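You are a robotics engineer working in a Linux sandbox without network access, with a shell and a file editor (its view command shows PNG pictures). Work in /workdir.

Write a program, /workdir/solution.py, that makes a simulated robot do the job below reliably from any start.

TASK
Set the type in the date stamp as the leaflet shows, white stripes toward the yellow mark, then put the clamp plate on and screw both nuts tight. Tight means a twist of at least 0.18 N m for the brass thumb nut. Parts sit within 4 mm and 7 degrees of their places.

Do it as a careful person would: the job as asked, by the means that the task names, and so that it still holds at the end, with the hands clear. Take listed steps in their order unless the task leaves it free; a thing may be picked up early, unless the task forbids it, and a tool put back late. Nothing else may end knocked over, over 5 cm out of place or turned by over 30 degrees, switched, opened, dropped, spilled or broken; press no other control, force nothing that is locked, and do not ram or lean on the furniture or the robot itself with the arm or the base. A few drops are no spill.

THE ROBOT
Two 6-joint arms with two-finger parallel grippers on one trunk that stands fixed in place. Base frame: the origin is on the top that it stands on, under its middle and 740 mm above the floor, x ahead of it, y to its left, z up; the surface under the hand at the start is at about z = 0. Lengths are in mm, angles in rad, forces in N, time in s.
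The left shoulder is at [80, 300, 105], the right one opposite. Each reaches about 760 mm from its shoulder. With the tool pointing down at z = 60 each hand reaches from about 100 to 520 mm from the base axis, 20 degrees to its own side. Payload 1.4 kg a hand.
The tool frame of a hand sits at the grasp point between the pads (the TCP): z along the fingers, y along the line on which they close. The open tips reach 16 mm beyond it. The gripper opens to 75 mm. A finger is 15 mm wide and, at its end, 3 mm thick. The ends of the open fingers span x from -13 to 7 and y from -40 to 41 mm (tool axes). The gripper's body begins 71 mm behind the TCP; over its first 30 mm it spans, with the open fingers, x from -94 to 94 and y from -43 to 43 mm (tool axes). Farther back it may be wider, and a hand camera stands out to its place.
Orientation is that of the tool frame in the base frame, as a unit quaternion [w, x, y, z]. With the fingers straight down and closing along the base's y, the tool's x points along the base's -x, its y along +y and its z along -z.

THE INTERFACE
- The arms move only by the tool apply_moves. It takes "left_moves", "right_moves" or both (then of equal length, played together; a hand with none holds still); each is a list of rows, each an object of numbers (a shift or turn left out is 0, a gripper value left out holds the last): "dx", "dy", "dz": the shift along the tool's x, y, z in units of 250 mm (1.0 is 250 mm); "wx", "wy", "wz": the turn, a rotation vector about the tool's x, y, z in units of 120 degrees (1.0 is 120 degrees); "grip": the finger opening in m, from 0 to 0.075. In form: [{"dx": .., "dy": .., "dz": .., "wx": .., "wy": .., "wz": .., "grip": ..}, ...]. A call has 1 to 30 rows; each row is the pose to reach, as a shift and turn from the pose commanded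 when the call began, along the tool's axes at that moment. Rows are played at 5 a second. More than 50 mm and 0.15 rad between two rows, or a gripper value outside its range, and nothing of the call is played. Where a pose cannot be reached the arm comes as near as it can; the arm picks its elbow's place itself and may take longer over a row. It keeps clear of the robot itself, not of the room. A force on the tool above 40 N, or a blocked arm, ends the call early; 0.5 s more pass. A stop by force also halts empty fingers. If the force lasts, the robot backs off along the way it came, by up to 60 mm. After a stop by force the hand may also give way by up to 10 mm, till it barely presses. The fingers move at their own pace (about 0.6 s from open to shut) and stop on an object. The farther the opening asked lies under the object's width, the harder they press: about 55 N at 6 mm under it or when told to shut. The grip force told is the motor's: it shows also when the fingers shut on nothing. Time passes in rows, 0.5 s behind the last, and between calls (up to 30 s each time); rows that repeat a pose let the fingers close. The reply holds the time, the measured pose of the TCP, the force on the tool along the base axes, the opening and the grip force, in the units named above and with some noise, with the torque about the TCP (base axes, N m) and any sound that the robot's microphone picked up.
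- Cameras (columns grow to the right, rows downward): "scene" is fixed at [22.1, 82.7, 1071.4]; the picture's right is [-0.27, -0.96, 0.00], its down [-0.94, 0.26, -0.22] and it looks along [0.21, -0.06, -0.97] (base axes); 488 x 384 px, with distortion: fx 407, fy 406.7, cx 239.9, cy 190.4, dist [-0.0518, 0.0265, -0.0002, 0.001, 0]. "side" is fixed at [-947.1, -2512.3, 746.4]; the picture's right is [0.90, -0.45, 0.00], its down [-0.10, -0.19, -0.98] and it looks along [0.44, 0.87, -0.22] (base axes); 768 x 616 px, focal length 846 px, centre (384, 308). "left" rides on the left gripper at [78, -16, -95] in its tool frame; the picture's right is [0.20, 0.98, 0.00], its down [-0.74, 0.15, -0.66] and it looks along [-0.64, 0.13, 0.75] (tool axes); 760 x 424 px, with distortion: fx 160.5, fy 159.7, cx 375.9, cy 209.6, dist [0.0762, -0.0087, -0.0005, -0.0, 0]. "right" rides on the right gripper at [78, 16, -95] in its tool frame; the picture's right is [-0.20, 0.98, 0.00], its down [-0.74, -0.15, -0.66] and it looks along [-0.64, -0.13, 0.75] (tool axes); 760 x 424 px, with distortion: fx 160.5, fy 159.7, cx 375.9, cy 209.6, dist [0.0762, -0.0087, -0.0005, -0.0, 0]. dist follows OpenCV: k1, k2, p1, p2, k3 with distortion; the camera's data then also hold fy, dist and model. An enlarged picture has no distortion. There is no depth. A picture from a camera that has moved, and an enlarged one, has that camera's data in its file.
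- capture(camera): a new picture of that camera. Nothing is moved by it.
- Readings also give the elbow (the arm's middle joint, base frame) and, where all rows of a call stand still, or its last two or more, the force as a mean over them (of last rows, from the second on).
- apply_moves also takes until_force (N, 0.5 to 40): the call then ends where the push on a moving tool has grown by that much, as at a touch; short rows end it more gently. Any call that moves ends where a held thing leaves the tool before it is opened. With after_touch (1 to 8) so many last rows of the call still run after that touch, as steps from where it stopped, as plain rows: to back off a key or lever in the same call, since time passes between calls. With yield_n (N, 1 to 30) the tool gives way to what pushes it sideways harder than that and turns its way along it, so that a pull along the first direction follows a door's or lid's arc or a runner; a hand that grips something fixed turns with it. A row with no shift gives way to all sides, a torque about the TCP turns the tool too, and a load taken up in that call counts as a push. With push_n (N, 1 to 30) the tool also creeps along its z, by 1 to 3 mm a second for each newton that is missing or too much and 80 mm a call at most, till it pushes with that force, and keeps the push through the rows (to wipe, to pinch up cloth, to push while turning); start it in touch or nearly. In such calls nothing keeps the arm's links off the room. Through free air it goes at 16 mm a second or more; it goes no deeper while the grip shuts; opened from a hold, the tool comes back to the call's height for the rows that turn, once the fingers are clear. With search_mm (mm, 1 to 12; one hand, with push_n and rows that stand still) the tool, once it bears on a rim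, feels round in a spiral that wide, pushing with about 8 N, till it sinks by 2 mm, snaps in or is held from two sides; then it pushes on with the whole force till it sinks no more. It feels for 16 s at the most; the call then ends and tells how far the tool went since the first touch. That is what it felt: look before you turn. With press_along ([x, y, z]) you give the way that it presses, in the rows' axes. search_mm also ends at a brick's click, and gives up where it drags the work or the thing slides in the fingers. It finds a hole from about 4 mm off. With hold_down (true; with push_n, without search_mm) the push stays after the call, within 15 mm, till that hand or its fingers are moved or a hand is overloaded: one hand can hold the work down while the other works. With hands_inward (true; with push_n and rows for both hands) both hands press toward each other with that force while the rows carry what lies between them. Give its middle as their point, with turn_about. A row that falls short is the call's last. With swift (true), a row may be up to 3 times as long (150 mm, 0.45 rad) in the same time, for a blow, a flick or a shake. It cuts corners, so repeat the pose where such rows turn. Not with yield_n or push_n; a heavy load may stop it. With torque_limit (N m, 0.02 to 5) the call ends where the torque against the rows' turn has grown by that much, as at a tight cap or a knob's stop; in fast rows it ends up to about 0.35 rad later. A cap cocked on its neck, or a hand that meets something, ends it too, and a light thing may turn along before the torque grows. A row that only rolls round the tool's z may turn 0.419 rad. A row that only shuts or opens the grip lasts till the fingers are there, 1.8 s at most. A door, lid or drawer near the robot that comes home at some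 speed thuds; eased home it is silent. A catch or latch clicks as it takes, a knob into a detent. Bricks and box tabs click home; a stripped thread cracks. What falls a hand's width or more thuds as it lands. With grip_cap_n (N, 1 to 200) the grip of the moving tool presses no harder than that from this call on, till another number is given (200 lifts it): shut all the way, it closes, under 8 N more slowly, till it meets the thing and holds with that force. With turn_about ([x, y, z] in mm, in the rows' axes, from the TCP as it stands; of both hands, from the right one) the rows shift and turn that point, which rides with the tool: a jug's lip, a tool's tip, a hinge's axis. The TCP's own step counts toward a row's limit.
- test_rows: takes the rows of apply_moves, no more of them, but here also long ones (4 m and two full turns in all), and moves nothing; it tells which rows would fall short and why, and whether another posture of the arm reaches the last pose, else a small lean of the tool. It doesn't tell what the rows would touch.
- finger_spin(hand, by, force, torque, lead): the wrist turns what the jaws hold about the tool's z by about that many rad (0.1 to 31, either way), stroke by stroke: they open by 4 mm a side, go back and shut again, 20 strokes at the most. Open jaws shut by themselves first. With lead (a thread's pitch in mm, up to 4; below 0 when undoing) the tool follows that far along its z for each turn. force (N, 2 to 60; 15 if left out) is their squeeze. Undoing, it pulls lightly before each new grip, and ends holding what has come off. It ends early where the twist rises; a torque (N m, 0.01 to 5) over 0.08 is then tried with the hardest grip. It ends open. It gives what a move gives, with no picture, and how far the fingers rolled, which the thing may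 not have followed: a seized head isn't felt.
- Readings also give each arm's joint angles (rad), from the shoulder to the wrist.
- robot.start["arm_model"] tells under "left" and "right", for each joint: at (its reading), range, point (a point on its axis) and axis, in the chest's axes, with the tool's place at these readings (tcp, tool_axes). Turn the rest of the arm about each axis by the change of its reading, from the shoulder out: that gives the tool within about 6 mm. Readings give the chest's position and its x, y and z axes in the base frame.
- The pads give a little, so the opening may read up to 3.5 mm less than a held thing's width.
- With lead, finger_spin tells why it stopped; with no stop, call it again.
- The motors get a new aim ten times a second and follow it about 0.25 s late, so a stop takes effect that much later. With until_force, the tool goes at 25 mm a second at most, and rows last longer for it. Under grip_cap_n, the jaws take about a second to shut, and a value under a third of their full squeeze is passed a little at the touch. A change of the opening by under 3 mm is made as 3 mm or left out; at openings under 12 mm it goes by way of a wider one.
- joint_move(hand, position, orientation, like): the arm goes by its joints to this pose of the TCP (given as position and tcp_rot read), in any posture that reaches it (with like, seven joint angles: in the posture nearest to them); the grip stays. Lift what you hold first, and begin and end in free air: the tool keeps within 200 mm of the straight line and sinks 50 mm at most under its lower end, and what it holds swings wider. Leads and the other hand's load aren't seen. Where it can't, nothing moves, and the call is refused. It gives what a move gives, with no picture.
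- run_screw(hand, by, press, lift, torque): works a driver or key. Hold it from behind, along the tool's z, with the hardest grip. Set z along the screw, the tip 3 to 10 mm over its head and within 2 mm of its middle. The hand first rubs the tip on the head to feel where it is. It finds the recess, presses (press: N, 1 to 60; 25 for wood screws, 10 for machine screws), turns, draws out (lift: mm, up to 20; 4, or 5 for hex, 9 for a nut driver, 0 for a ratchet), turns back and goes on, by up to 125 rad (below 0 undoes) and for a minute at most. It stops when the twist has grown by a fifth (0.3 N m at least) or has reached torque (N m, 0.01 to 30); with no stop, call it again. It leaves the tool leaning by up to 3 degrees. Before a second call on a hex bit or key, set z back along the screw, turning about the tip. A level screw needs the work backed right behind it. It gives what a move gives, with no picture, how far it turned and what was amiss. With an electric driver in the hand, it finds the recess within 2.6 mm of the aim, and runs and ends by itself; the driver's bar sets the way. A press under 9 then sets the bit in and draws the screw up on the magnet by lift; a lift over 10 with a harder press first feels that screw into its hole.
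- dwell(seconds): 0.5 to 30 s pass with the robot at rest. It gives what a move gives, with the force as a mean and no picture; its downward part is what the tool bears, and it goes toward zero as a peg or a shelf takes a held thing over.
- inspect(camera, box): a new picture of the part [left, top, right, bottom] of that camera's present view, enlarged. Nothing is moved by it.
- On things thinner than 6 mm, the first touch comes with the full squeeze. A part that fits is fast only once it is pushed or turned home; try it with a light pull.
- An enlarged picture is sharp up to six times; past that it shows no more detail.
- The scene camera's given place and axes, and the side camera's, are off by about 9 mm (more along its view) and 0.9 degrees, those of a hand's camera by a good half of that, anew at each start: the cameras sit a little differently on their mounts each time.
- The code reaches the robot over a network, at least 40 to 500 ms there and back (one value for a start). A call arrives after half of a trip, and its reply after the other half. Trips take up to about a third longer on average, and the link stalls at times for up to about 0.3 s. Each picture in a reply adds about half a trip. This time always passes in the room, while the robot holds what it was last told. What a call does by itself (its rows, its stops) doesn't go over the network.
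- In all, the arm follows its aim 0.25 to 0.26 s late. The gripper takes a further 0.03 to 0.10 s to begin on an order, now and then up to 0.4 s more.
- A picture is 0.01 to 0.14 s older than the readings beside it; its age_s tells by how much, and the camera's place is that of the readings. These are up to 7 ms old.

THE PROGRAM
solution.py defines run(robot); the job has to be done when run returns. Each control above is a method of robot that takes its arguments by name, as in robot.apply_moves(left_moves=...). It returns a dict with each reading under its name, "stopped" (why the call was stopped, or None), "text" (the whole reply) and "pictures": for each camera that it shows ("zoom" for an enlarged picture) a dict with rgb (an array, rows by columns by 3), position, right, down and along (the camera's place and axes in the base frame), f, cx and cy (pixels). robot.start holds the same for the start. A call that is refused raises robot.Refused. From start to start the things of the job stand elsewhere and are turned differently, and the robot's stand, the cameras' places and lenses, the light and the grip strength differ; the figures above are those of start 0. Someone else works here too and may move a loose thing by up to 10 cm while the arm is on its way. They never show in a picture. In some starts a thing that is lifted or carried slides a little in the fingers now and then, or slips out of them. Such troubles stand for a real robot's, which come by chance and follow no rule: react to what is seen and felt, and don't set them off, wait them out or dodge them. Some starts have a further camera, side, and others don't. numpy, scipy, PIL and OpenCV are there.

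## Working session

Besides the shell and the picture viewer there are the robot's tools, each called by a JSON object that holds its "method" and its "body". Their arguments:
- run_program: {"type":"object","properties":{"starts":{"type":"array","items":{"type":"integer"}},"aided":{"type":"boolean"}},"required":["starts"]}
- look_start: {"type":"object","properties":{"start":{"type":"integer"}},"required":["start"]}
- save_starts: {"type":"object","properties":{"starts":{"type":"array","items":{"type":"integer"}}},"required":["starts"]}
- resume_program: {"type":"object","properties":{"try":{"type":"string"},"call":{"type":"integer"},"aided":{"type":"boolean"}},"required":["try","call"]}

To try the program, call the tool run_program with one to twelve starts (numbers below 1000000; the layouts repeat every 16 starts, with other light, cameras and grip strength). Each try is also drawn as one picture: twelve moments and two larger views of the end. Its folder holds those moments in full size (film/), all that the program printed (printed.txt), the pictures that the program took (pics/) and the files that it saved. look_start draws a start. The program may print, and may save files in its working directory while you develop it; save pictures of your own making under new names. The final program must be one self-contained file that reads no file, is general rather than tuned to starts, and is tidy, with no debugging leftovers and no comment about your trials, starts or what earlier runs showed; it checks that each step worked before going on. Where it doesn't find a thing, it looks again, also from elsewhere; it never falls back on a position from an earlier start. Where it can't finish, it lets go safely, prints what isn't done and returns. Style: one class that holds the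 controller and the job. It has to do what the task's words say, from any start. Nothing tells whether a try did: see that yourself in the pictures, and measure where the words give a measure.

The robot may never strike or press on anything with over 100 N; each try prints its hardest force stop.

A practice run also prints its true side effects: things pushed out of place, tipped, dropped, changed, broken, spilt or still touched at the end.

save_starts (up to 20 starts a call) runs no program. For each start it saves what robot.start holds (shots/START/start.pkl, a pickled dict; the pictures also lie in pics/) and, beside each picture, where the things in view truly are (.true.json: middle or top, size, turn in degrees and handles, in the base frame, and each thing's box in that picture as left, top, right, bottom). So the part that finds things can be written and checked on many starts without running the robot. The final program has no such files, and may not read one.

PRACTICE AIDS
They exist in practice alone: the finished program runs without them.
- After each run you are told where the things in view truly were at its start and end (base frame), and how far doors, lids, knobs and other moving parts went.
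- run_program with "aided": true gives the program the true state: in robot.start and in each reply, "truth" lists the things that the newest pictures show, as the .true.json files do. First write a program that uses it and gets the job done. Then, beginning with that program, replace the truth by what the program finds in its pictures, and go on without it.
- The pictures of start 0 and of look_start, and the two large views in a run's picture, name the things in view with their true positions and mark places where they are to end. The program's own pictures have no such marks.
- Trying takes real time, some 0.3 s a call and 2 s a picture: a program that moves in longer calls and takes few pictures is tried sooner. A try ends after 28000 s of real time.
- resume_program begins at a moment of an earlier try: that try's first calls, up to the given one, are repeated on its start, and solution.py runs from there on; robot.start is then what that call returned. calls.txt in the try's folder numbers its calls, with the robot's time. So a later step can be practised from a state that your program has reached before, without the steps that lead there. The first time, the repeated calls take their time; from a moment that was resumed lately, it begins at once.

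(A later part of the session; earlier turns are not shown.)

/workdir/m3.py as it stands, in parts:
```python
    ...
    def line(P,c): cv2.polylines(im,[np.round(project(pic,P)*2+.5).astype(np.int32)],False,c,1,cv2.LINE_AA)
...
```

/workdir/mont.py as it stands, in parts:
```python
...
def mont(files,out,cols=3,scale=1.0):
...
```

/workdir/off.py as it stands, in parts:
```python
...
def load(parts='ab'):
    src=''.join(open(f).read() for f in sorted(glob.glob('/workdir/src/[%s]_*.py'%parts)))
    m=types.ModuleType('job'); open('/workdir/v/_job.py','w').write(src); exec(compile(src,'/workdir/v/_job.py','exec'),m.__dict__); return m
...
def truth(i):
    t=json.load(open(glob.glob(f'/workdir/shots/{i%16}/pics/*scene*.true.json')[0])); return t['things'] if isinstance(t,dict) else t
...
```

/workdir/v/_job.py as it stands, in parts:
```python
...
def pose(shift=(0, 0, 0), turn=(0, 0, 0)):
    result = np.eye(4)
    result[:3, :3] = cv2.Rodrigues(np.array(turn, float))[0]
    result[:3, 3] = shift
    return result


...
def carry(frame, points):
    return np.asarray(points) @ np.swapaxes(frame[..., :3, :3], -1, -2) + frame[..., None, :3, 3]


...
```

```bash
cd /workdir; cat src/b_see.py
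```

```text
class DateStampJob:
    """The controller (estimating, seeing, moving, planning) and the job that is done with it."""

    def __init__(self, robot):
        self.robot = robot
        self.random = np.random.default_rng(0)
        self.covariance = np.zeros((0, 0))
        self.nodes = []
        self.lenses = robot.start["pictures"]
        self.cameras = {"scene": self.add_node(None, self.given_pose(self.lenses["scene"]), 11, 0.012)}
        self.arms = [self.add_arm("left", 1), self.add_arm("right", -1)]
        self.holder = self.add_part("holder", holder_shape(), [])
        self.blocks = []
        for colour, y in ROWS.items():
            x = -sum(BLOCK_LENGTHS.values()) / 2
            for name, length in BLOCK_LENGTHS.items():
                place = pose((x + length / 2, y, SLOT_FLOOR))
                self.blocks.append(self.add_part(f"{colour} {name} block",
                                                 block_shape(colour, length), [place]))
                x += length
        self.plate = self.add_part("clamp plate", plate_shape(), [pose(HOLDER_TOP * Z)])
        studs = [pose((x, 0, HOLDER_TOP + PLATE_THICKNESS)) for x in (-STUD_X, STUD_X)]
        self.nuts = [self.add_part(f"nut {k}", nut_shape(), studs) for k in (1, 2)]
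        self.parts = [self.holder, *self.blocks, self.plate, *self.nuts]
        # Fixed obstacles: bounding planes and the distance to keep from them.
        self.fixtures = {"pole foot": (solid(POLE_FOOT), 6), "pole": (solid(POLE), 10)}
        for arm in self.arms:
            plate = carry(arm.base, box((-37, 37), (-101, 101), (-105, -93)))
            self.fixtures[arm.name + " plate"] = (solid(plate), 3)
        self.leaflet = None
        self.table = None

    # ------------------------------------------------------------------------- estimating

    def add_state(self, deviations):
        known = len(self.covariance)
        self.covariance = np.pad(self.covariance, (0, len(deviations)))
        self.covariance[known:, known:] = np.diag(np.square(deviations))
        return slice(known, known + len(deviations))

    def add_node(self, parent, local, shift_error, turn_error):
        """A frame whose pose on its parent (a part, an arm, or None for the base) is estimated."""
        node = Record(parent=parent, local=local, state=self.add_state(np.repeat([shift_error, turn_error], 3)))
        self.nodes.append(node)
        return node

    def add_part(self, name, shape, places):
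        part = self.add_node(None, SAME, 1, 1)
        vars(part).update(name=name, shape=shape, places=places, known=False, facing=0)
        return part

    def add_arm(self, name, side):
        ranges = np.delete(self.robot.start["arm_model"][name]["range"], 2, 0)
        lowest, highest = np.sort((ranges.T - JOINT_ZERO) * JOINT_SIGNS[name], 0)
        lowest[2] = -1.08    # the elbow stays bent
        arm = Record(name=name, side=side, base=pose((60, 300 * side, 105)), lowest=lowest,
                     highest=highest, offset=np.zeros(6), drift=np.zeros(6),
                     offsets=self.add_state([0.03] * 6), drifts=self.add_state([0.004] * 6),
                     lag=JOINT_LAG.copy(), rising=np.ones(6, int), held=None, home=None)
        self.read(arm, self.robot.start)
        arm.command = arm.aim = arm.extreme = arm.reading
        arm.pictured = (arm.reading, arm.rising)
        arm.mount = pose((77.8, -16.1 * side, -95.1))
        along = unit(np.array([-0.643, 0.1335 * side, 0.7543]))
        right = unit(np.cross(along, Z))
        arm.mount[:3, :3] = np.c_[right, np.cross(along, right), along]
        self.cameras[name] = self.add_node(arm, arm.mount, 4.5, 0.007)
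        return arm

    def read(self, arm, reply):
        tool = pose(reply[arm.name + "_position"])
        tool[:3, :3] = Rotation.from_quat(np.roll(reply[arm.name + "_tcp_rot"], -1)).as_matrix()
        arm.reading = arm_joints(arm.base, tool)
        arm.gap = reply[arm.name + "_finger_gap"]

    @staticmethod
    def posture(arm):
        """The true joint angles as far as they are known."""
        return arm.reading + arm.offset + arm.drift

    def where(self, node):
        """The pose of a part, a camera or an arm's tool in the base frame."""
        if node is None:
            return SAME
        if hasattr(node, "reading"):
            return arm_frames(node.base, self.posture(node))[-1]
        return self.where(node.parent) @ node.local

    def sensitivity(self, node):
        """How that pose changes with the filter's state."""
        result = np.zeros((6, len(self.covariance)))
        if hasattr(node, "reading"):
            *frames, tool = arm_frames(node.base, self.posture(node))
            result[:, node.offsets] = result[:, node.drifts] = np.transpose(
                [adjoint(inv(frame) @ tool)[:, 3:] @ axis for frame, (_, axis) in zip(frames, LINKS)])
        elif node is not None:
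            result = adjoint(node.local) @ self.sensitivity(node.parent)
            if node.state is not None:
                result[:, node.state] += np.eye(6)
        return result

    def expectation(self, part, camera):
        """A part's pose as seen from a camera, with its sensitivity and its covariance."""
        seen = inv(self.where(camera)) @ self.where(part)
        slope = self.sensitivity(part) - adjoint(seen) @ self.sensitivity(camera)
        return seen, slope, slope @ self.covariance @ slope.T

    def loosen(self, part, deviations, forget=False):
        """Add doubt to a part's pose: shifts and turns along and about its parent's axes."""
        if forget:
            self.covariance[part.state] = 0
            self.covariance[:, part.state] = 0
        axes = np.kron(np.eye(2), part.local[:3, :3])
        self.covariance[part.state, part.state] += axes.T @ np.diag(np.square(deviations)) @ axes

    def attach(self, part, parent, place, deviations):
        """Note that a part now rides on `parent`, at about this pose in the base frame."""
        part.parent, part.local, part.known = parent, inv(self.where(parent)) @ place, True
        self.loosen(part, deviations, forget=True)

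    def relabel(self, part, twin):
        """Describe a part by a frame in which it looks the same."""
        part.local = part.local @ twin
        self.covariance[part.state] = adjoint(twin) @ self.covariance[part.state]
        self.covariance[:, part.state] = self.covariance[:, part.state] @ adjoint(twin).T

    def absorb(self, part, camera, fit):
        """The iterated Kalman update with a fitted outline."""
        total = np.zeros(len(self.covariance))
        for _ in range(3):
            seen, slope, spread = self.expectation(part, camera)
            gain = self.covariance @ slope.T @ inv(np.eye(6) + fit.information @ spread)
            step = gain @ (fit.information @ (between(seen, fit.seen) + slope @ total) + fit.pull) - total
            total += step
            for node in self.nodes:
                node.local = moved(node.local, step[node.state])
            for arm in self.arms:
                arm.offset, arm.drift = arm.offset + step[arm.offsets], arm.drift + step[arm.drifts]
        self.covariance -= gain @ fit.information @ slope @ self.covariance
        self.covariance = (self.covariance + self.covariance.T) / 2

    def age(self, arm):
        """Sag and backlash change with the posture and with the way that each joint last went."""
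        reading, rising = arm.pictured
        travel = norm(arm.reading - reading)
        kept = np.exp(-travel)
        arm.drift = kept * arm.drift
        self.covariance[arm.drifts] *= kept
        self.covariance[:, arm.drifts] *= kept
        self.covariance[arm.drifts, arm.drifts] += np.diag(
            0.004 ** 2 * (1 - kept ** 2 + (rising != arm.rising)) + min(travel + 0.0005, 0.0015) ** 2)
        arm.pictured = (arm.reading, arm.rising)

    # ----------------------------------------------------------------------------- seeing

    @staticmethod
    def given_pose(picture):
        result = pose(picture["position"])
        axes = np.c_[picture["right"], picture["down"], picture["along"]]
        result[:3, :3] = Rotation.from_matrix(axes).as_matrix()
        return result

    def lens_pixels(self, name, points):
        """Where points in a camera's frame lie in its plain, distorted picture."""
        lens = self.lenses[name]
        matrix = np.array([[lens["f"], 0, lens["cx"]], [0, lens.get("fy", lens["f"]), lens["cy"]], Z])
        rays = np.c_[np.clip(points[:, :2] / np.maximum(points[:, 2:], 1), -2, 2), np.ones(len(points))]
        return cv2.projectPoints(rays, np.zeros(3), np.zeros(3), matrix,
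                                 np.array(lens.get("dist", [0] * 5), float))[0][:, 0]

    def photo(self, name, points=None, border=0):
        """An undistorted picture of all that a camera sees, or enlarged round some points."""
        camera = self.cameras[name]
        size = np.array(self.lenses[name]["rgb"].shape[1::-1])
        low, high = np.zeros(2), size
        if points is not None:
            points = np.vstack([points + step for step in np.r_[np.eye(3), -np.eye(3)] * border])
            pixels = np.clip(self.lens_pixels(name, carry(inv(self.where(camera)), points)), 0, size)
            half = size * np.clip((np.ptp(pixels, axis=0) / size).max(), 1 / 6, 1) / 2
            middle = np.clip((pixels.min(0) + pixels.max(0)) / 2, half, size - half)
            low, high = middle - half, middle + half
        reply = self.robot.inspect(camera=name, box=[int(v) for v in (*low, *high)])
        picture = reply["pictures"]["zoom"]
        arm = camera.parent
        if arm is not None:
            arm.reading = arm_joints(arm.base, self.given_pose(picture) @ inv(arm.mount))
            self.age(arm)
        rgb = cv2.GaussianBlur(picture["rgb"].astype(np.float32), (0, 0), 0.7)
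        return Record(name=name, camera=camera, rgb=rgb, f=picture["f"],
                      level=np.percentile(rgb.mean(2), 65), size=np.array(rgb.shape[1::-1]),
                      centre=np.array([picture["cx"], picture["cy"]]))

    @staticmethod
    def pixels(view, points):
        return points[..., :2] / np.maximum(points[..., 2:], 1) * view.f + view.centre

    @staticmethod
    def sample(image, pixels):
        grid = pixels.reshape(len(pixels), -1, 2).astype(np.float32)
        values = cv2.remap(image, grid, None, cv2.INTER_LINEAR, borderMode=cv2.BORDER_REPLICATE)
        return values.reshape(pixels.shape[:-1] + image.shape[2:])

    def ground(self, view, pixel, height):
        """The point at that height in the base frame which a pixel shows."""
        camera = self.where(view.camera)
        ray = camera[:3, :3] @ np.r_[(pixel - view.centre) / view.f, 1]
        return camera[:3, 3] + ray * (height - camera[2, 3]) / min(ray[2], -1e-3)

    def behind_robot(self, camera, points, margin=0):
        """Which points a camera can't see for the arms, its own fingers or the pole."""
        eye = self.where(camera)[:3, 3]
        rays, lengths = unit(points - eye), norm(points - eye, axis=1)
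        hidden = np.zeros(len(points), bool)
        for name in ("pole", "pole foot"):
            hidden |= entry(self.fixtures[name][0], eye, points, margin) < 1
        for arm in self.arms:
            centres, radii = self.spheres(arm, self.posture(arm), arm.gap)
            if camera.parent is arm:
                keep = (norm(centres - eye, axis=1) > radii + 55) & (radii > 20)
                centres, radii = centres[keep], radii[keep]
                to_tool = inv(self.where(arm))
                for side, sections in itertools.product((-1, 1), (FINGER[:3], FINGER[2:])):
                    planes = solid(finger_points(sections, side, arm.gap))
                    hidden |= entry(planes @ to_tool, eye, points, 1.2) < 1
            along = rays @ (centres - eye).T
            near = ((centres - eye) ** 2).sum(1) - along ** 2 < (radii + margin) ** 2
            hidden |= (near & (along > 0) & (along < lengths[:, None])).any(1)
        return hidden

    def hidden(self, part, camera, points):
        """Which points are covered, or stand against something of the part's own colour."""
        if part.state is None:
            return np.zeros(len(points), bool)
        eye = self.where(camera)[:3, 3]
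        hidden = self.behind_robot(camera, points)
        if "leaflet" in self.fixtures:
            hidden |= entry(self.fixtures["leaflet"][0], eye, points) < 1
        for other in self.parts:
            if other.known and other is not part:
                to_other = inv(self.where(other))
                limit = np.inf if other.shape.colour == part.shape.colour else 1
                for planes in other.shape.solids:
                    hidden |= entry(planes @ to_other, eye, points, 0.8) < limit
        return hidden

    def outline(self, part, view, seen):
        """The points of a part's outline that a picture should show if it has this pose."""
        shape, eye = part.shape, inv(seen)[:, 3]
        keep = (shape.face @ eye > 0) != (shape.other_face @ eye > 0)
        point, kind = shape.point[keep], shape.kind[keep]
        across = np.cross(unit(point - eye[:3]), shape.stride[keep])
        out = unit(across) * np.sign((across * shape.outward[keep]).sum(1))[:, None]
        point = point + shape.rounding * out
        probe = point + 0.7 * out
        free = np.all([entry(planes, eye[:3], probe) == np.inf for planes in shape.solids], 0)
        in_camera = carry(seen, point)
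        pixel = self.pixels(view, in_camera)
        keep = ((free | (kind != shape.colour)) & (in_camera[:, 2] > 15)
                & (pixel > 4).all(1) & (pixel < view.size - 5).all(1))
        scale = view.f / np.maximum(in_camera[:, 2], 1)
        weight = np.minimum(norm(across, axis=1) * scale / 4, 1)
        whole = weight[free | (kind != shape.colour)].sum()
        keep[keep] = ~self.hidden(part, view.camera, carry(self.where(view.camera) @ seen, probe[keep]))
        normal = (out @ seen[:3, :3].T)[keep, :2]
        scale = scale[keep] / norm(normal, axis=1)
        slope = np.c_[out, np.cross(point, out)][keep] * scale[:, None]
        if shape.colour == "brass":
            slope[:, 5] = 0
        return Record(pixel=pixel[keep], normal=unit(normal), slope=slope, scale=scale,
                      kind=kind[keep], weight=weight[keep], share=weight[keep].sum() / whole)

    def edge_scores(self, view, outline, reach):
        """Along each outline point's normal: how clear an edge is at each pixel, and its exact place."""
        steps = np.arange(-reach - 3, reach + 4)
        normal = outline.normal[:, None, None]
        grid = (outline.pixel[:, None, None] + normal * steps[:, None, None]
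                + normal[..., ::-1] * [1, -1] * np.array([[-2], [0], [2]]))
        profile = self.sample(view.rgb, grid).mean(2)
        drop = (profile[:, :-4] + profile[:, 1:-3] - profile[:, 3:-1] - profile[:, 4:]) / (2 * view.level)
        inside = tints(profile[:, :-6], view.level)
< truncated lines 281-315 >
...utline to a picture, near the pose expected; None if it doesn't show."""
        spread = spread + np.diag(np.repeat([0.3, 0.003], 3) ** 2)
        seen, firmness = self.rough_fit(part, view, expected, spread), inv(spread)
        for tolerance in (4, 2.5, 1.5, 1):
            outline = self.outline(part, view, seen)
            if outline.weight.sum() < 8:
                return None
            scores, places = self.edge_scores(view, outline, 12)
            width = tolerance * np.hypot(0.7, 0.2 * outline.scale)
            best = (scores / (1 + (places / width[:, None] / 1.5) ** 4)).argmax(1)
            score, miss = (table[np.arange(len(best)), best] for table in (scores, places))
            trust = (score > 0) * outline.weight / (0.3 ** 2 + (0.15 * outline.scale) ** 2)
            trust *= min(1, 20 / outline.weight.sum())
            step = np.zeros(6)
            for _ in range(3):
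                error = miss - outline.slope @ step
                weighted = outline.slope.T * trust / (1 + (error / width) ** 2) ** 2
                information = weighted @ outline.slope
                step = np.linalg.solve(information + firmness,
                                       weighted @ miss - firmness @ between(expected, seen))
            seen = moved(seen, step)
        error = miss - outline.slope @ step
        offset = between(expected, seen)
        return Record(seen=seen, information=information, pull=weighted @ error, share=outline.share,
                      support=np.average((score > 0) & (abs(error) < 1.5 * width), weights=outline.weight),
                      surprise=offset @ firmness @ offset, outline=outline)

    @staticmethod
    def convincing(fit):
        return fit is not None and fit.support > 0.62 and fit.share > 0.12 and fit.surprise < 30

    def track(self, part, view):
        """Refine a part's pose from a picture; tells whether it is where it was thought to be."""
        seen, _, spread = self.expectation(part, view.camera)
        fit = self.fit(part, view, seen, spread)
        if not self.convincing(fit):
            return False
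        self.absorb(part, view.camera, fit)
        if part.shape.mark:
            self.read_mark(part, view)
        return True

    def read_mark(self, part, view):
        """See on which long side the stripe or yellow mark is, and count that side as -y."""
        mark, place = part.shape.mark, self.where(part)
        seen = inv(self.where(view.camera)) @ place
        eye = inv(seen)[:3, 3]
        side = np.sign(eye[1])
        heights = [*mark.plain, *(mark.z + mark.height * np.linspace(-0.5, 0.5, 5))]
        points = np.array([box(np.linspace(-mark.half, mark.half, 15), [side * mark.y], [z]) for z in heights])
        pixels = self.pixels(view, carry(seen, points))
        clear = ~self.hidden(part, view.camera, carry(place, points).reshape(-1, 3)).reshape(points.shape[:2])
        clear = (clear & (pixels > 2).all(2) & (pixels < view.size - 3).all(2)).all(0)
        if abs(eye[1]) < mark.y or clear.sum() < 7:
            return
        lengthwise = unit(pixels[-1, -1] - pixels[-1, 0])
        thickness = abs((pixels[-1, 7] - pixels[-5, 7]) @ (lengthwise[::-1] * [1, -1]))
        lines = np.median(np.log(self.sample(view.rgb, pixels[:, clear]) + 8) @ mark.mix, axis=1)
        contrast = lines[-5:].max() - lines[:-5].max()
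        vote = (contrast > 0.45 and thickness > 2) * 1 - (contrast < 0.15 and thickness > 4) * 1
        part.facing -= side * vote
        if part.facing < 0 and part.parent is None:
            part.facing *= -1
            self.relabel(part, pose(turn=np.pi * Z))

    def blobs(self, view, colour):
        """Patches of a colour that are about as large as a block or a nut and lie near the table."""
        mask = tints(view.rgb, view.level)[colour].astype(np.uint8)
        eye = self.where(view.camera)[:3, 3]
        join = 2 * int(1.5 * view.f / norm(eye - self.ground(view, view.size / 2, 12)) + 1) + 1
        mask = cv2.morphologyEx(mask, cv2.MORPH_CLOSE, np.ones((join, join), np.uint8))
        found = []
        for contour in cv2.findContours(mask, cv2.RETR_EXTERNAL, cv2.CHAIN_APPROX_SIMPLE)[0]:
            rim = cv2.convexHull(contour)[:, 0].astype(float)
            middle = (rim.min(0) + rim.max(0)) / 2
            spot = self.ground(view, middle, 12)
            scale = view.f / carry(inv(self.where(view.camera)), [spot])[0, 2]
            area = (cv2.contourArea(contour) + cv2.arcLength(contour, True) / 2) / scale ** 2
            in_reach = min(norm((spot - arm.base[:3, 3])[:2]) for arm in self.arms) < 830 and spot[0] > -130
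            printed = entry(self.fixtures["leaflet"][0], eye, spot[None], -8)[0] < 1
            if 70 < area < 6000 and in_reach and not printed:
                found.append(Record(rim=rim, middle=middle, spot=spot, scale=scale))
        return found

    def guesses(self, view, blob, parts):
        """Which of these parts, resting how, would look like the blob: (misfit, part, pose), best first."""
        fan = ring(1, 0)[:, :2]
        extent = (blob.rim @ fan.T).max(0) + 0.5
        to_camera = inv(self.where(view.camera))
        result = []
        for part in parts:
            shape = part.shape
            for rest in shape.rests:
                places = spins(48) @ rest
                height = carry(rest, [shape.centre])[0, 2]
                places[:, :2, 3] += self.ground(view, blob.middle, height)[:2]
                pixels = self.pixels(view, carry(to_camera @ places, shape.corners))
                excess = extent - (pixels @ fan.T).max(1) - shape.rounding * blob.scale
                shift = excess @ fan * 2 / len(fan)
                excess -= shift @ fan.T
                excess -= np.clip(excess.mean(1, keepdims=True), -1.5, 1.5)
                misfit = excess.std(1) / blob.scale + abs(excess.mean(1)) / blob.scale / 2
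                best = misfit.argmin()
                places[best, :3, 3] += (self.ground(view, blob.middle + shift[best], height)
                                        - self.ground(view, blob.middle, height))
                result.append((misfit[best] + 0.25 * (rest is not SAME), part, places[best]))
        return sorted(result, key=lambda guess: guess[0])

    def try_guess(self, part, view, place, error):
        """Fit a part that is supposed to rest at about this place."""
        seen = inv(self.where(view.camera)) @ place
        slope = adjoint(seen) @ self.sensitivity(view.camera)
        axes = np.kron(np.eye(2), place[:3, :3])
        spread = axes.T @ np.diag(np.square([error, error, 0.5, 0.01, 0.01, error / part.shape.radius])) @ axes
        ray = np.r_[unit(inv(seen)[:3, 3]), 0, 0, 0]
        doubt = slope @ self.covariance @ slope.T
        spread[3:, 3:] += doubt[3:, 3:]
        return self.fit(part, view, seen, spread + 2 * np.outer(ray, ray) * np.trace(doubt[:3, :3]))

    def accept_guess(self, part, view, place, fit):
        """Take over a fit that was made from a guess: the part was moved if it isn't where it was."""
        seen, _, spread = self.expectation(part, view.camera)
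        twin = min(spins(2) if part.shape.mark else part.shape.twins,
                   key=lambda twin: norm(between(seen, fit.seen @ twin)[3:]))
        if part.shape.colour == "brass":
            twin = twin @ pose(turn=between(fit.seen @ twin, seen)[5] * Z)
        fit.seen, turn = fit.seen @ twin, adjoint(twin)
        fit.information, fit.pull = turn @ fit.information @ turn.T, turn @ fit.pull
        offset = between(seen, fit.seen)
        doubt = spread + inv(fit.information + np.diag(np.repeat([0.01, 30], 3)))
        if not part.known or offset @ inv(doubt) @ offset > 25:
            self.attach(part, None, place @ twin, (40, 40, 0.4, 0.004, 0.004, 0.3))
            part.facing = 0
        self.absorb(part, view.camera, fit)
        self.track(part, view)

    def identify(self, view, blob, colour):
        """Make out which part a blob of an enlarged picture is, and take its pose; gives the part."""
        parts = [p for p in self.parts if p.shape.colour == colour and (p.parent is None or not p.known)]
        if colour == "brass":
            parts = sorted(parts, key=lambda p: norm(self.where(p)[:3, 3] - blob.spot) if p.known else 45)[:1]
        trials = []
        for misfit, part, place in self.guesses(view, blob, parts)[:3]:
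            fit = self.try_guess(part, view, place, 1.5) if misfit < 2.5 else None
            if self.convincing(fit) and fit.share > 0.55 and fit.support > 0.75:
                trials.append((fit.support - 0.1 * misfit, part, place, fit))
        if not trials:
            return None
        _, part, place, fit = max(trials, key=lambda trial: trial[0])
        self.accept_guess(part, view, place, fit)
        return part

    def scan(self, view, template, cell, yaws):
        """The places on the table at which a template of greyness and darkness matches best."""
        xs, ys = np.arange(-400, 1150, cell), np.arange(-950, 1000, cell)
        floor = np.stack(np.meshgrid(xs, ys, [0.0], indexing="ij"), -1)[:, :, 0]
        layers = {}
        for z in sorted({0, *template[:, 2]}):
            points = (floor + z * Z).reshape(-1, 3)
            in_camera = carry(inv(self.where(view.camera)), points)
            pixels = self.pixels(view, in_camera)
            shown = (in_camera[:, 2] > 20) & (pixels > 0).all(1) & (pixels < view.size - 1).all(1)
            shown[shown] = ~self.behind_robot(view.camera, points[shown], 10)
            rgb = np.log(self.sample(view.rgb, pixels.reshape(len(xs), -1, 2)) + 8)
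            looks = np.stack([rgb[..., 2] - rgb[..., 0], -rgb.mean(2)], -1)
            shown = shown.reshape(looks.shape[:2])
            if z == 0:
                table = np.median(looks[shown & (norm(floor[..., :2] - (280, 50), axis=2) < 320)], axis=0)
            grey, dark = np.moveaxis(np.clip((looks - table - (0.08, 0.45)) / (0.06, 0.25), -1, 1), -1, 0)
            layers[z] = np.stack([np.minimum(grey, -dark), dark]).astype(np.float32) * shown
        rim = int(np.ceil(norm(template[:, :2], axis=1).max() / cell))
        total = np.zeros((len(yaws), len(xs) - 2 * rim, len(ys) - 2 * rim), np.float32)
        for sums, yaw in zip(total, yaws):
            cells = rim + np.rint(carry(pose(turn=yaw * Z), template[:, :3])[:, :2] / cell).astype(int)
            for (i, j), (z, *weights) in zip(cells, template[:, 2:]):
                for layer, weight in zip(layers[z], weights):
                    if weight:
                        sums += np.float32(weight) * layer[i:i + sums.shape[0], j:j + sums.shape[1]]
        found, apart = [], int(50 / cell)
        for _ in range(4):
            k, i, j = np.unravel_index(total.argmax(), total.shape)
            found.append((total[k, i, j] / abs(template[:, 3:]).sum(),
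                          pose((xs[i + rim], ys[j + rim], 0), yaws[k] * Z)))
            total[:, max(i - apart, 0):i + apart, max(j - apart, 0):j + apart] = -np.inf
        return found

    def find_leaflet(self, view):
        """Find the leaflet, which stands with its back to a wall."""
        score, place = self.scan(view, leaflet_template(), 10, np.radians(np.arange(-210, 31, 3)))[0]
        self.leaflet = inv(self.where(view.camera)) @ place
        self.place_leaflet()
        return score

    def place_leaflet(self):
        place = self.where(self.cameras["scene"]) @ self.leaflet
        self.fixtures["leaflet"] = (solid(LEAFLET) @ inv(place), 14)
        self.fixtures["wall"] = (np.array([[0, -1, 0, 100]]) @ inv(place), 12)

    def discover(self, view):
        """Take a closer look at all that a wide picture shows and that isn't accounted for."""
        for part, weights in ((self.plate, (0, 1)), (self.holder, (1, 0))):
            if not part.known:
                template = slab_template(part.shape.high[2], weights)
                for score, place in self.scan(view, template, 5, np.radians(np.arange(0, 180, 4))):
                    if score > 0.3 and not part.known:
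                        close = self.photo(view.name, carry(place, part.shape.corners), 25)
                        fit = self.try_guess(part, close, place, 4)
                        if self.convincing(fit) and fit.share > 0.45:
                            self.accept_guess(part, close, place, fit)
        for colour in ("red", "blue", "brass"):
            for blob in self.blobs(view, colour):
                if not self.explained(view, blob, colour):
                    close = self.photo(view.name, blob.spot[None], 55)
                    for near in self.blobs(close, colour):
                        if not self.explained(close, near, colour):
                            self.identify(close, near, colour)

    def explained(self, view, blob, colour):
        """Whether a known part of that colour, or the holder's mark, lies where the blob is."""
        eye = self.where(view.camera)[:3, 3]
        return any(entry(part.shape.bounds @ inv(self.where(part)), eye, blob.spot[None], 2)[0] < np.inf
                   for part in self.parts if part.known
                   and (part.shape.colour == colour or (part is self.holder and colour == "brass")))

    def look(self, name, *parts):
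        """Picture some parts and refine their poses; tells whether the first one was made out."""
        camera = self.cameras[name]
        doubt = max(np.trace(self.expectation(part, camera)[2][:3, :3]) for part in parts) ** 0.5
        points = np.vstack([carry(self.where(part), part.shape.corners) for part in parts])
        view = self.photo(name, points, 10 + 2 * doubt)
        return [self.observe(part, view) for part in parts][0]

    def observe(self, part, view):
        """Refine a part's pose, also if it lies a little way off."""
        if self.track(part, view):
            return True
        colour = part.shape.colour
        if part.parent is None and colour in ("red", "blue", "brass"):
            blobs = sorted(self.blobs(view, colour), key=lambda b: norm(b.spot - self.where(part)[:3, 3]))
            return any(self.identify(view, blob, colour) is part for blob in blobs[:3])
        return False

    def spheres(self, arm, joints, gap):
        """Centres and radii of spheres that cover an arm, for one posture or many."""
        frames = arm_frames(arm.base, joints)
        hand = hand_spheres(arm.side, gap)
        links = [(frames[6], hand),
                 (frames[3], np.array([(WRIST, 0, 8, 40), (WRIST, 0, -20, 34), (0, 0, 0, 40)])),
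                 (frames[2], np.array([(x, 0, 60, 36) for x in (50, 95, 140, 185)] + [(15, 0, 35, 48)])),
                 (frames[1], np.array([(0, 0, z, 36) for z in (0, 50, 100, 150, 200)] + [(0, 0, 255, 50)])),
                 (frames[0], np.array([(0, 0, -62, 40)]))]
        return (np.concatenate([carry(frame, balls[:, :3]) for frame, balls in links], -2),
                np.concatenate([balls[:, 3] for _, balls in links]))
```

```bash
cd /workdir; cat off.py t1.py mont.py; cat dev.py; cat solution.py
```

```text
# offline helpers: fake robot that crops a stored picture
import sys,pickle,glob,json,numpy as np,cv2,time
import types
def load(parts='ab'):
    src=''.join(open(f).read() for f in sorted(glob.glob('/workdir/src/[%s]_*.py'%parts)))
    m=types.ModuleType('job'); open('/workdir/v/_job.py','w').write(src); exec(compile(src,'/workdir/v/_job.py','exec'),m.__dict__); return m
np.set_printoptions(precision=2,suppress=True,linewidth=170)
class Fake:
    def __init__(s,start): s.start=start; s.next=None
    def inspect(s,camera,box):
        if s.next is not None: return {'pictures':{'zoom':s.next}}
        p=s.start['pictures'][camera]; K=np.array([[p['f'],0,p['cx']],[0,p['fy'],p['cy']],[0,0,1]])
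        return {'pictures':{'zoom':dict(p,rgb=cv2.undistort(p['rgb'],K,np.array(p['dist'],float)))}}
def truth(i):
    t=json.load(open(glob.glob(f'/workdir/shots/{i%16}/pics/*scene*.true.json')[0])); return t['things'] if isinstance(t,dict) else t
def show(view,fits=(),scale=1):
    im=np.clip(view.rgb,0,255).astype(np.uint8)[...,::-1].copy()
    for f in fits:
        if f is not None:
            for p in f.outline.pixel: cv2.circle(im,(int(p[0]*16),int(p[1]*16)),14,(0,255,0),-1,cv2.LINE_AA,4)
    return im
from off import *
J=load()
cal=pickle.load(open('v/cal.pkl','rb'))
for i in range(16):
    s=pickle.load(open(f'shots/{i}/start.pkl','rb')); j=J.DateStampJob(Fake(s)); j.cameras['scene'].local=j.given_pose(cal[i][0])
    t0=time.time(); v=j.photo('scene'); sc=j.find_leaflet(v); tr={t['name']:t for t in truth(i)}
    def err(M,t,mod=360): return np.r_[M[:2,3]-t['centre'][:2],(np.degrees(np.arctan2(M[1,0],M[0,0]))-t['yaw']+mod/2)%mod-mod/2].round().astype(int)
    print(i,'leaf %.2f'%sc,err(j.where(v.camera)@j.leaflet,tr['date stamp leaflet']),'%.1fs'%(time.time()-t0),end=' ')
    for part,w,n in((j.plate,(0,1),'clamp plate'),(j.holder,(1,0),'type holder')):
        r=j.scan(v,J.slab_template(part.shape.high[2],w),5,np.radians(np.arange(0,180,4))); print(n[:5],np.array([x[0] for x in r[:3]]),err(r[0][1],tr[n],180),end=' ')
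    print([len(j.blobs(v,c)) for c in('red','blue','brass')],'%.1fs'%(time.time()-t0))
import sys, cv2, numpy as np
def mont(files,out,cols=3,scale=1.0):
    ims=[cv2.imread(f) if isinstance(f,str) else f for f in files]
    ims=[cv2.resize(i,None,fx=scale,fy=scale,interpolation=cv2.INTER_AREA if scale<1 else cv2.INTER_CUBIC) for i in ims]
    H=max(i.shape[0] for i in ims); W=max(i.shape[1] for i in ims)
    rows=(len(ims)+cols-1)//cols
    M=np.zeros((rows*H,cols*W,3),np.uint8)
    for j,i in enumerate(ims):
        M[(j//cols)*H:(j//cols)*H+i.shape[0],(j%cols)*W:(j%cols)*W+i.shape[1]]=i
    cv2.imwrite(out,M)
if __name__=='__main__':
    mont(sys.argv[4:],sys.argv[1],int(sys.argv[2]),float(sys.argv[3]))
import numpy as np, pickle, time
from scipy.spatial.transform import Rotation as Rot
def quatR(q): return Rot.from_quat([q[1],q[2],q[3],q[0]]).as_matrix()
def Rquat(R):
    q=Rot.from_matrix(R).as_quat(); return [float(q[3]),float(q[0]),float(q[1]),float(q[2])]
def expm(v): return Rot.from_rotvec(v).as_matrix()
def logm(R): return Rot.from_matrix(R).as_rotvec()
def T(R,p):
    M=np.eye(4); M[:3,:3]=R; M[:3,3]=p; return M
def Rz(a): return expm([0,0,a])
DOWN=np.diag([-1.,1,-1])
class Arm:
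    def __init__(s,m,chest):
        k=[0,1,3,4,5,6]
        s.at=np.array(m['at'])[k]; s.pt=np.array(m['point'])[k]+chest; s.ax=np.array(m['axis'])[k]
        s.ax/=np.linalg.norm(s.ax,axis=1)[:,None]
        s.rng=np.array(m['range'])[k]
        U,_,V=np.linalg.svd(np.array(m['tool_axes']).T)
        s.T0=T(U@V,np.array(m['tcp'])+chest)
    def fk(s,q,jac=False):
        M=np.eye(4); A=[];P=[]
        for i in range(6):
            A.append(M[:3,:3]@s.ax[i]); P.append(M[:3,:3]@s.pt[i]+M[:3,3])
            R=expm(s.ax[i]*(q[i]-s.at[i])); M=M@T(R,s.pt[i]-R@s.pt[i])
        M=M@s.T0
        if jac:
            A=np.array(A);P=np.array(P)
            return M,np.vstack([np.cross(A,M[:3,3]-P).T,A.T]),P
        return M
    def ik(s,M,q):
        q=np.array(q,float)
        for _ in range(60):
            F,J,_p=s.fk(q,True)
            e=np.r_[M[:3,3]-F[:3,3],200*logm(M[:3,:3]@F[:3,:3].T)]
            if np.abs(e).max()<1e-3: break
            J[3:]*=200
            d=np.linalg.solve(J.T@J+np.eye(6)*4,J.T@e); d*=min(1,.4/np.abs(d).max())
            q=np.clip(q+d,s.rng[:,0],s.rng[:,1])
        return q,np.abs(e).max()
class Dev:
    def __init__(s,robot):
        s.r=robot; s.log=[]; s.last=robot.start
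        s.arm={h:Arm(robot.start['arm_model'][h],np.array([0,0,105.])) for h in('left','right')}
        s.cmd={h:s.pose(h) for h in s.arm}
        s.log.append(('start',{},robot.start,dict(s.cmd),''))
    def pose(s,h): return T(quatR(s.last[h+'_tcp_rot']),s.last[h+'_position'])
    def q(s,h): return np.array(s.last[h+'_joint angles'])[[0,1,3,4,5,6]]
    def call(s,name,tag='',**kw):
        t=time.time(); r=getattr(s.r,name)(**kw)
        if 'left_position' in r: s.last=r
        r['_wall']=time.time()-t
        s.log.append((name,kw,r,dict(s.cmd),tag)); return r
    def jmove(s,h,M,tag=''):
        s.cmd[h]=M.copy()
        return s.call('joint_move',tag,hand=h,position=[float(x) for x in M[:3,3]],orientation=Rquat(M[:3,:3]))
    def rows(s,h,Ms,grip=None,tag='',**kw):
        rows=[]; I=np.linalg.inv(s.cmd[h])
        for M in Ms:
            D=I@M; w=logm(D[:3,:3])/np.radians(120); d=D[:3,3]/250
            row=dict(dx=d[0],dy=d[1],dz=d[2],wx=w[0],wy=w[1],wz=w[2])
            if grip is not None: row['grip']=grip/1000
            rows.append({k:float(v) for k,v in row.items()})
        s.cmd[h]=Ms[-1].copy()
        return s.call('apply_moves',tag,**{h+'_moves':rows},**kw)
    def line(s,h,M,step=30,hold=0,**kw):
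        A=s.cmd[h]; w=logm(A[:3,:3].T@M[:3,:3]); d=M[:3,3]-A[:3,3]
        n=int(max(1,np.ceil(np.linalg.norm(d)/step),np.ceil(np.linalg.norm(w)/.14)))
        return s.rows(h,[T(A[:3,:3]@expm(w*k/n),A[:3,3]+d*k/n) for k in range(1,n+1)]+[M]*hold,**kw)
    def save(s): pickle.dump(s.log,open('log.pkl','wb'))
def project(pic,P):
    P=np.asarray(P,float)-pic['position']
    z=P@pic['along']; x=P@pic['right']/z; y=P@pic['down']/z
    if 'dist' in pic:
        k1,k2,p1,p2,k3=pic['dist']; r=x*x+y*y; g=1+r*(k1+r*(k2+r*k3))
        x,y=x*g+2*p1*x*y+p2*(r+2*x*x),y*g+p1*(r+2*y*y)+2*p2*x*y
    return np.stack([pic['f']*x+pic['cx'],pic.get('fy',pic['f'])*y+pic['cy']],-1)
def zoom(d,h,P,z,tag=''):
    pic=d.call('capture',camera=h)['pictures'][h]
    u=project(pic,P); w,hh=380/z,212/z
    u=np.clip(u,[w,hh],[760-w,424-hh])
    return d.call('inspect',tag,camera=h,box=[int(u[0]-w),int(u[1]-hh),int(u[0]+w),int(u[1]+hh)])
SG={'left':np.array([-1,1,1,1,1,-1.]),'right':np.array([1,1,1,1,-1,1.])}
def aik(h,M):
    """analytic IK -> joint readings or None"""
    R=M[:3,:3]; C=M[:3,3]-166.3*R[:,2]-44*R[:,0]-[60,300 if h=='left' else -300,105]
    a=np.arctan2(C[1],C[0]); Q=Rz(-a)@R; z=Q[:,2]
    t5=np.arcsin(np.clip(z[1],-1,1)); ph=np.arctan2(-z[2],z[0])
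    r=np.hypot(C[0],C[1])-20-73.95*np.cos(ph); hh=C[2]+73.95*np.sin(ph)
    l1,l2,b=264.,np.hypot(245,60),np.arctan2(60,245); D=np.hypot(r,hh)
    if D>l1+l2-1: return None
    e1=np.arctan2(hh,r)+np.arccos(np.clip((l1*l1+D*D-l2*l2)/(2*l1*D),-1,1))
    e2=np.arctan2(hh-l1*np.sin(e1),r-l1*np.cos(e1))
    t2=np.pi/2-e1; t3=b-e2-t2; t4=ph-t2-t3
    X=(expm([0,ph,0])@Rz(t5)).T@Q[:,0]; t6=np.arctan2(X[1],-X[2])
    return SG[h]*np.array([a,t2,t3,t4,t5,t6])+[0,0,np.pi/2,0,np.pi/2,0]
def ok(d,h,M,m=.02):
    q=aik(h,M)
    return q is not None and np.all(q>d.arm[h].rng[:,0]+m) and np.all(q<d.arm[h].rng[:,1]-m)
def jpath(d,h,Ms,grip=None,speed=1,**kw):
    q0=aik(h,d.cmd[h]); out=[]
    for M in Ms:
        q1=aik(h,M); assert ok(d,h,M,0),(M,q1)
        n=1
        while True:
            P=[d.arm[h].fk(q0+(q1-q0)*k/n) for k in range(n+1)]
            if all(np.linalg.norm(a[:3,3]-b[:3,3])<40*speed and np.linalg.norm(logm(a[:3,:3].T@b[:3,:3]))<.14*speed for a,b in zip(P,P[1:])): break
            n+=1
        out+=P[1:]; q0=q1
    for i in range(0,len(out),30): r=d.rows(h,out[i:i+30],grip=grip,**kw)
    if 'out of reach' in r['text'] or r['stopped']: print('!!',r['stopped'],[l for l in r['text'].split('\n') if 'reach' in l])
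    return r
import sys,os,time; sys.path.insert(0,'/workdir')
from dev import *
def run(robot):
    d=Dev(robot); h='left'; a=d.arm[h]
    try:
        M=T(Rz(-.9)@DOWN,[330,230,100]); d.jmove(h,M); q0=aik(h,M)
        def go(qs,tag):
            d.rows(h,[a.fk(q) for q in qs],tag=tag)
        s=np.ones(6)
        go([q0-.03*s*[1,1,1,-1,1,1],q0],'pre')
        v=s*[1,1,1,-1,1,1]
        for k in list(range(1,13))+list(range(10,-30,-2)): go([q0+v*k*.001],'step')
        d.call('dwell','dwell',seconds=3)
        rng=np.random.default_rng(0)
        for i in range(10):
            e=rng.normal(0,.003,6); go([q0+e-.04*v,q0+e-.02*v,q0+e-.007*v,q0+e],'rep')
        for i in range(10):
            e=rng.normal(0,.003,6); go([q0+e+v*.001*k for k in(-24,20,-16,13,-10,8,-6,4,-2,0)],'dith')
        for i in range(3):
            for z in (0,-4,-8,-12,-16,-20,-24,-28): d.rows(h,[T(M[:3,:3],M[:3,3]+[0,0,z])],tag='down')
            d.rows(h,[T(M[:3,:3],M[:3,3]+[0,0,z]) for z in(0,20,10)],tag='up')
    finally: d.save()
```

```bash
cd /workdir; sed -n 272,322p src/b_see.py; cat t2.py; cat tips.py
```

```text
    def edge_scores(self, view, outline, reach):
        """Along each outline point's normal: how clear an edge is at each pixel, and its exact place."""
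        steps = np.arange(-reach - 3, reach + 4)
        normal = outline.normal[:, None, None]
        grid = (outline.pixel[:, None, None] + normal * steps[:, None, None]
                + normal[..., ::-1] * [1, -1] * np.array([[-2], [0], [2]]))
        profile = self.sample(view.rgb, grid).mean(2)
        drop = (profile[:, :-4] + profile[:, 1:-3] - profile[:, 3:-1] - profile[:, 4:]) / (2 * view.level)
        inside = tints(profile[:, :-6], view.level)
        strength = np.zeros(drop.shape[:2])
        allowed = np.ones((len(drop), 2 * reach + 1), bool)
        for kind, (mix, clear) in EDGE_KINDS.items():
            rows = outline.kind == kind
            strength[rows] = drop[rows] @ mix / clear
            if kind == "rim":
                strength[rows] = np.hypot(strength[rows], drop[rows] @ (-0.9, 0, 1.1) / 0.05)
            if kind in inside:
                allowed[rows] = inside[kind][rows]
        before, here, after = strength[:, :-2], strength[:, 1:-1], strength[:, 2:]
        peak = allowed & (here >= before) & (here > after) & (here > 0.35)
        exact = steps[3:-3] + 0.5 * (before - after) / np.minimum(before - 2 * here + after, -1e-9)
        return np.where(peak, here / (here + 0.7), 0).astype(np.float32), np.where(peak, exact, 0)

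    def rough_fit(self, part, view, seen, spread):
        """Search the likely poses for the one whose outline meets most edges."""
        outline = self.outline(part, view, seen)
        if len(outline.pixel) < 12:
            return seen
        wander = np.sqrt(((outline.slope @ spread) * outline.slope).sum(1).mean())
        reach = int(np.clip(4 * wander + 4, 8, 110))
        scores = self.edge_scores(view, outline, reach)[0]
        weight = 60 * outline.weight / outline.weight.sum()
        mean, cover, firmness = np.zeros(6), 1.5 * spread, inv(spread)
        for blur in np.geomspace(max(wander / 2.5, 1.5), 1.2, 8):
            table = np.minimum(cv2.GaussianBlur(scores, (0, 1), blur) * 2.5 * blur, 0.8)
            steps = mean + self.random.normal(size=(700, 6)) @ np.linalg.cholesky(cover).T
            columns = np.clip(np.rint(steps @ outline.slope.T).astype(int) + reach, 0, 2 * reach)
            merit = table[np.arange(len(table)), columns] @ weight - (steps @ firmness * steps).sum(1) / 4
            best = steps[np.argsort(-merit)[:30]]
            mean, cover = best[:10].mean(0), 1.3 * np.cov(best.T) + 0.05 * cover
        return moved(seen, mean)

    def fit(self, part, view, expected, spread):
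        """Fit a part's outline to a picture, near the pose expected; None if it doesn't show."""
        spread = spread + np.diag(np.repeat([0.3, 0.003], 3) ** 2)
        seen, firmness = self.rough_fit(part, view, expected, spread), inv(spread)
        for tolerance in (4, 2.5, 1.5, 1):
            outline = self.outline(part, view, seen)
            if outline.weight.sum() < 8:
                return None
            scores, places = self.edge_scores(view, outline, 12)
from off import *
from mont import mont
J=load()
cal=pickle.load(open('v/cal.pkl','rb')); ims=[]
from dev import project
for i in (1,2,5,6,9,10,14,3,7):
    pic,tr=cal[i]; t=[t for t in tr if 'leaflet' in t['name']][0]; O=J.pose(t['centre'][:2]+[0],np.radians(t['yaw'])*J.Z)
    x,z=np.meshgrid(np.arange(-230,230,1.),np.arange(280,-10,-1.)); P=J.carry(O,np.stack([x,-96+.59*z,z],-1).reshape(-1,3))
    u=project(pic,P).reshape(*x.shape,2).astype(np.float32); im=cv2.remap(pic['rgb'][...,::-1].copy(),u,None,cv2.INTER_LINEAR)
    for a in range(-200,201,50): cv2.line(im,(a+230,0),(a+230,290),(0,0,255) if a==0 else (0,200,0),1)
    for a in range(0,251,50): cv2.line(im,(0,280-a),(460,280-a),(0,200,0),1)
    ims.append(im)
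mont(ims,'v/a.png',3,1.1)
from ev import *
import glob
def apex(z,M,P):
    """far end of the dark finger near P"""
    im=cv2.GaussianBlur(z['rgb'].astype(np.float32).mean(2),(0,0),.8)
    u=proj(z,M,np.array([P,P+[0,0,1]]))[0]; return im,u
R_={}
for f in sorted(glob.glob('runs/009*/log.pkl')):
    L=pickle.load(open(f,'rb')); rows={}
    for n,kw,r,c,t in L:
        if 'left_position' in r: last=r
        if t in('left','right'):
            z=r['pictures']['zoom']; Tt=T(quatR(last[t+'_tcp_rot']),last[t+'_position']); M=np.linalg.inv(camT(z))@Tt; g=last[t+'_finger_gap']
            for sg in(-1,1):
                P=np.array([3,sg*(g/2+1),16.]); im,u=apex(z,M,P)
                x0,y0=np.round(u[0]).astype(int); w=45
                sub=im[y0-w:y0+w,x0-w:x0+w]; th=(np.percentile(sub,3)+np.median(sub[:20]))/2
                m=(cv2.resize(sub,None,fx=4,fy=4,interpolation=cv2.INTER_LINEAR)<th).astype(np.uint8)
                nn,lab=cv2.connectedComponents(m); k=np.bincount(lab[-1][lab[-1]>0]).argmax() if lab[-1].any() else -1
                yy,xx=np.nonzero(lab==k)
                if not len(yy): continue
                d=proj(z,M,np.array([P,P+[1,0,0]]))[0]; d=(d[1]-d[0])/np.linalg.norm(d[1]-d[0])
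                s=xx*d[0]+yy*d[1]; top=s>s.max()-12; c=np.array([xx[top].mean(),yy[top].mean()]); c+=d*(s.max()-c@d)
                c=(c+.5)/4-.5+[x0-w,y0-w]
                ray=np.linalg.inv(M)[:3,:3]@np.r_[(c-[z['cx'],z['cy']])/z['f'],1]; o=np.linalg.inv(M)[:3,3]
                rows.setdefault(t,[]).append((g,sg,o,ray/np.linalg.norm(ray)))
    for h,rs in rows.items():
        def res(x): return np.concatenate([np.cross(np.array([x[0],x[1]+sg*(g/2+x[3]),x[2]])-o,ray) for g,sg,o,ray in rs])
        s=least_squares(res,[3,0,16,1]); print(f[5:16],h,s.x,'%.2f'%np.abs(s.fun).max(),[r[0] for r in rs[::2]]); 
        if np.abs(s.fun).max()<.6: R_.setdefault(h,[]).append(s.x)
for h in R_: print(h,np.mean(R_[h],0),np.std(R_[h],0))
```

View /workdir/start0/pics/000_scene.png

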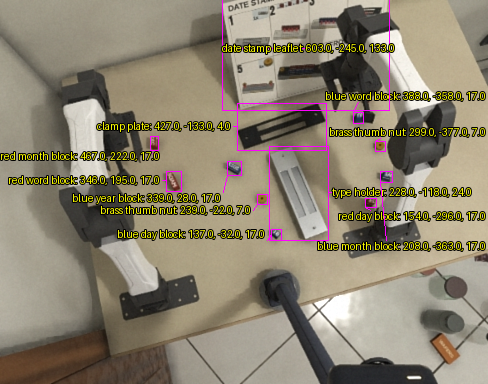

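```bash
cd /workdir; cat > lay.py <<'E'
from off import *
import matplotlib
E
python3 -c "import matplotlib" 2>&1; cat > lay.py <<'E'
from off import *
from mont import mont
J=load()
def draw(i):
    im=np.full((420,560,3),235,np.uint8); s=.45
    def P(p): return (int(280-p[1]*s),int(370-p[0]*s))
    for y in(300,-300):
        cv2.circle(im,P((60,y)),int(40*s),(0,0,0),-1); cv2.circle(im,P((60,y)),int(500*s),(170,170,170),1)
    cv2.circle(im,P((0,0)),int(50*s),(0,0,0),-1)
    for t in truth(i):
        n=t['name']; c=(0,0,220) if 'red' in n else (220,0,0) if 'blue' in n else (0,160,220) if 'nut' in n else (40,40,40) if 'plate' in n else (130,130,130) if 'holder' in n else (0,150,0)
        O=J.pose(t['centre'],np.radians(t['yaw'])*J.Z); sx,sy=np.array(t['size'][:2])/2
        Q=J.carry(O,[[-sx,-sy,0],[sx,-sy,0],[sx,sy,0],[-sx,sy,0]]); q=np.array([P(p) for p in Q])
        (cv2.polylines(im,[q],True,c,1) if 'leaf' in n else cv2.fillPoly(im,[q],c))
        if 'block' in n or 'holder' in n: cv2.line(im,tuple(q[0]),tuple(q[1]),(0,220,0),2)
    cv2.putText(im,str(i),(5,25),0,.9,(0,0,0),2)
    return im
if __name__=='__main__':
    mont([draw(i) for i in range(16)],'v/a.png',4,.9); print(truth(0)[:3])
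E
python3 lay.py
```

```text
Traceback (most recent call last):
  File "<string>", line 1, in <module>
    import matplotlib
ModuleNotFoundError: No module named 'matplotlib'
[{'name': 'type holder', 'centre': [228.0, -118.0, 24.0], 'size': [244.0, 62.0, 47.0], 'yaw': 6.0, 'tilt': 0, 'foot_top_z': [0.0, 47.0], 'box': [269, 146, 328, 240]}, {'name': 'red word block', 'centre': [346.0, 195.0, 17.0], 'size': [46.0, 18.0, 34.0], 'yaw': -168.0, 'tilt': 0, 'foot_top_z': [0.0, 34.0], 'box': [166, 171, 181, 191]}, {'name': 'red day block', 'centre': [154.0, -296.0, 17.0], 'size': [19.0, 18.0, 34.0], 'yaw': -116.0, 'tilt': 0, 'foot_top_z': [0.0, 34.0], 'box': [365, 198, 376, 207]}]
```

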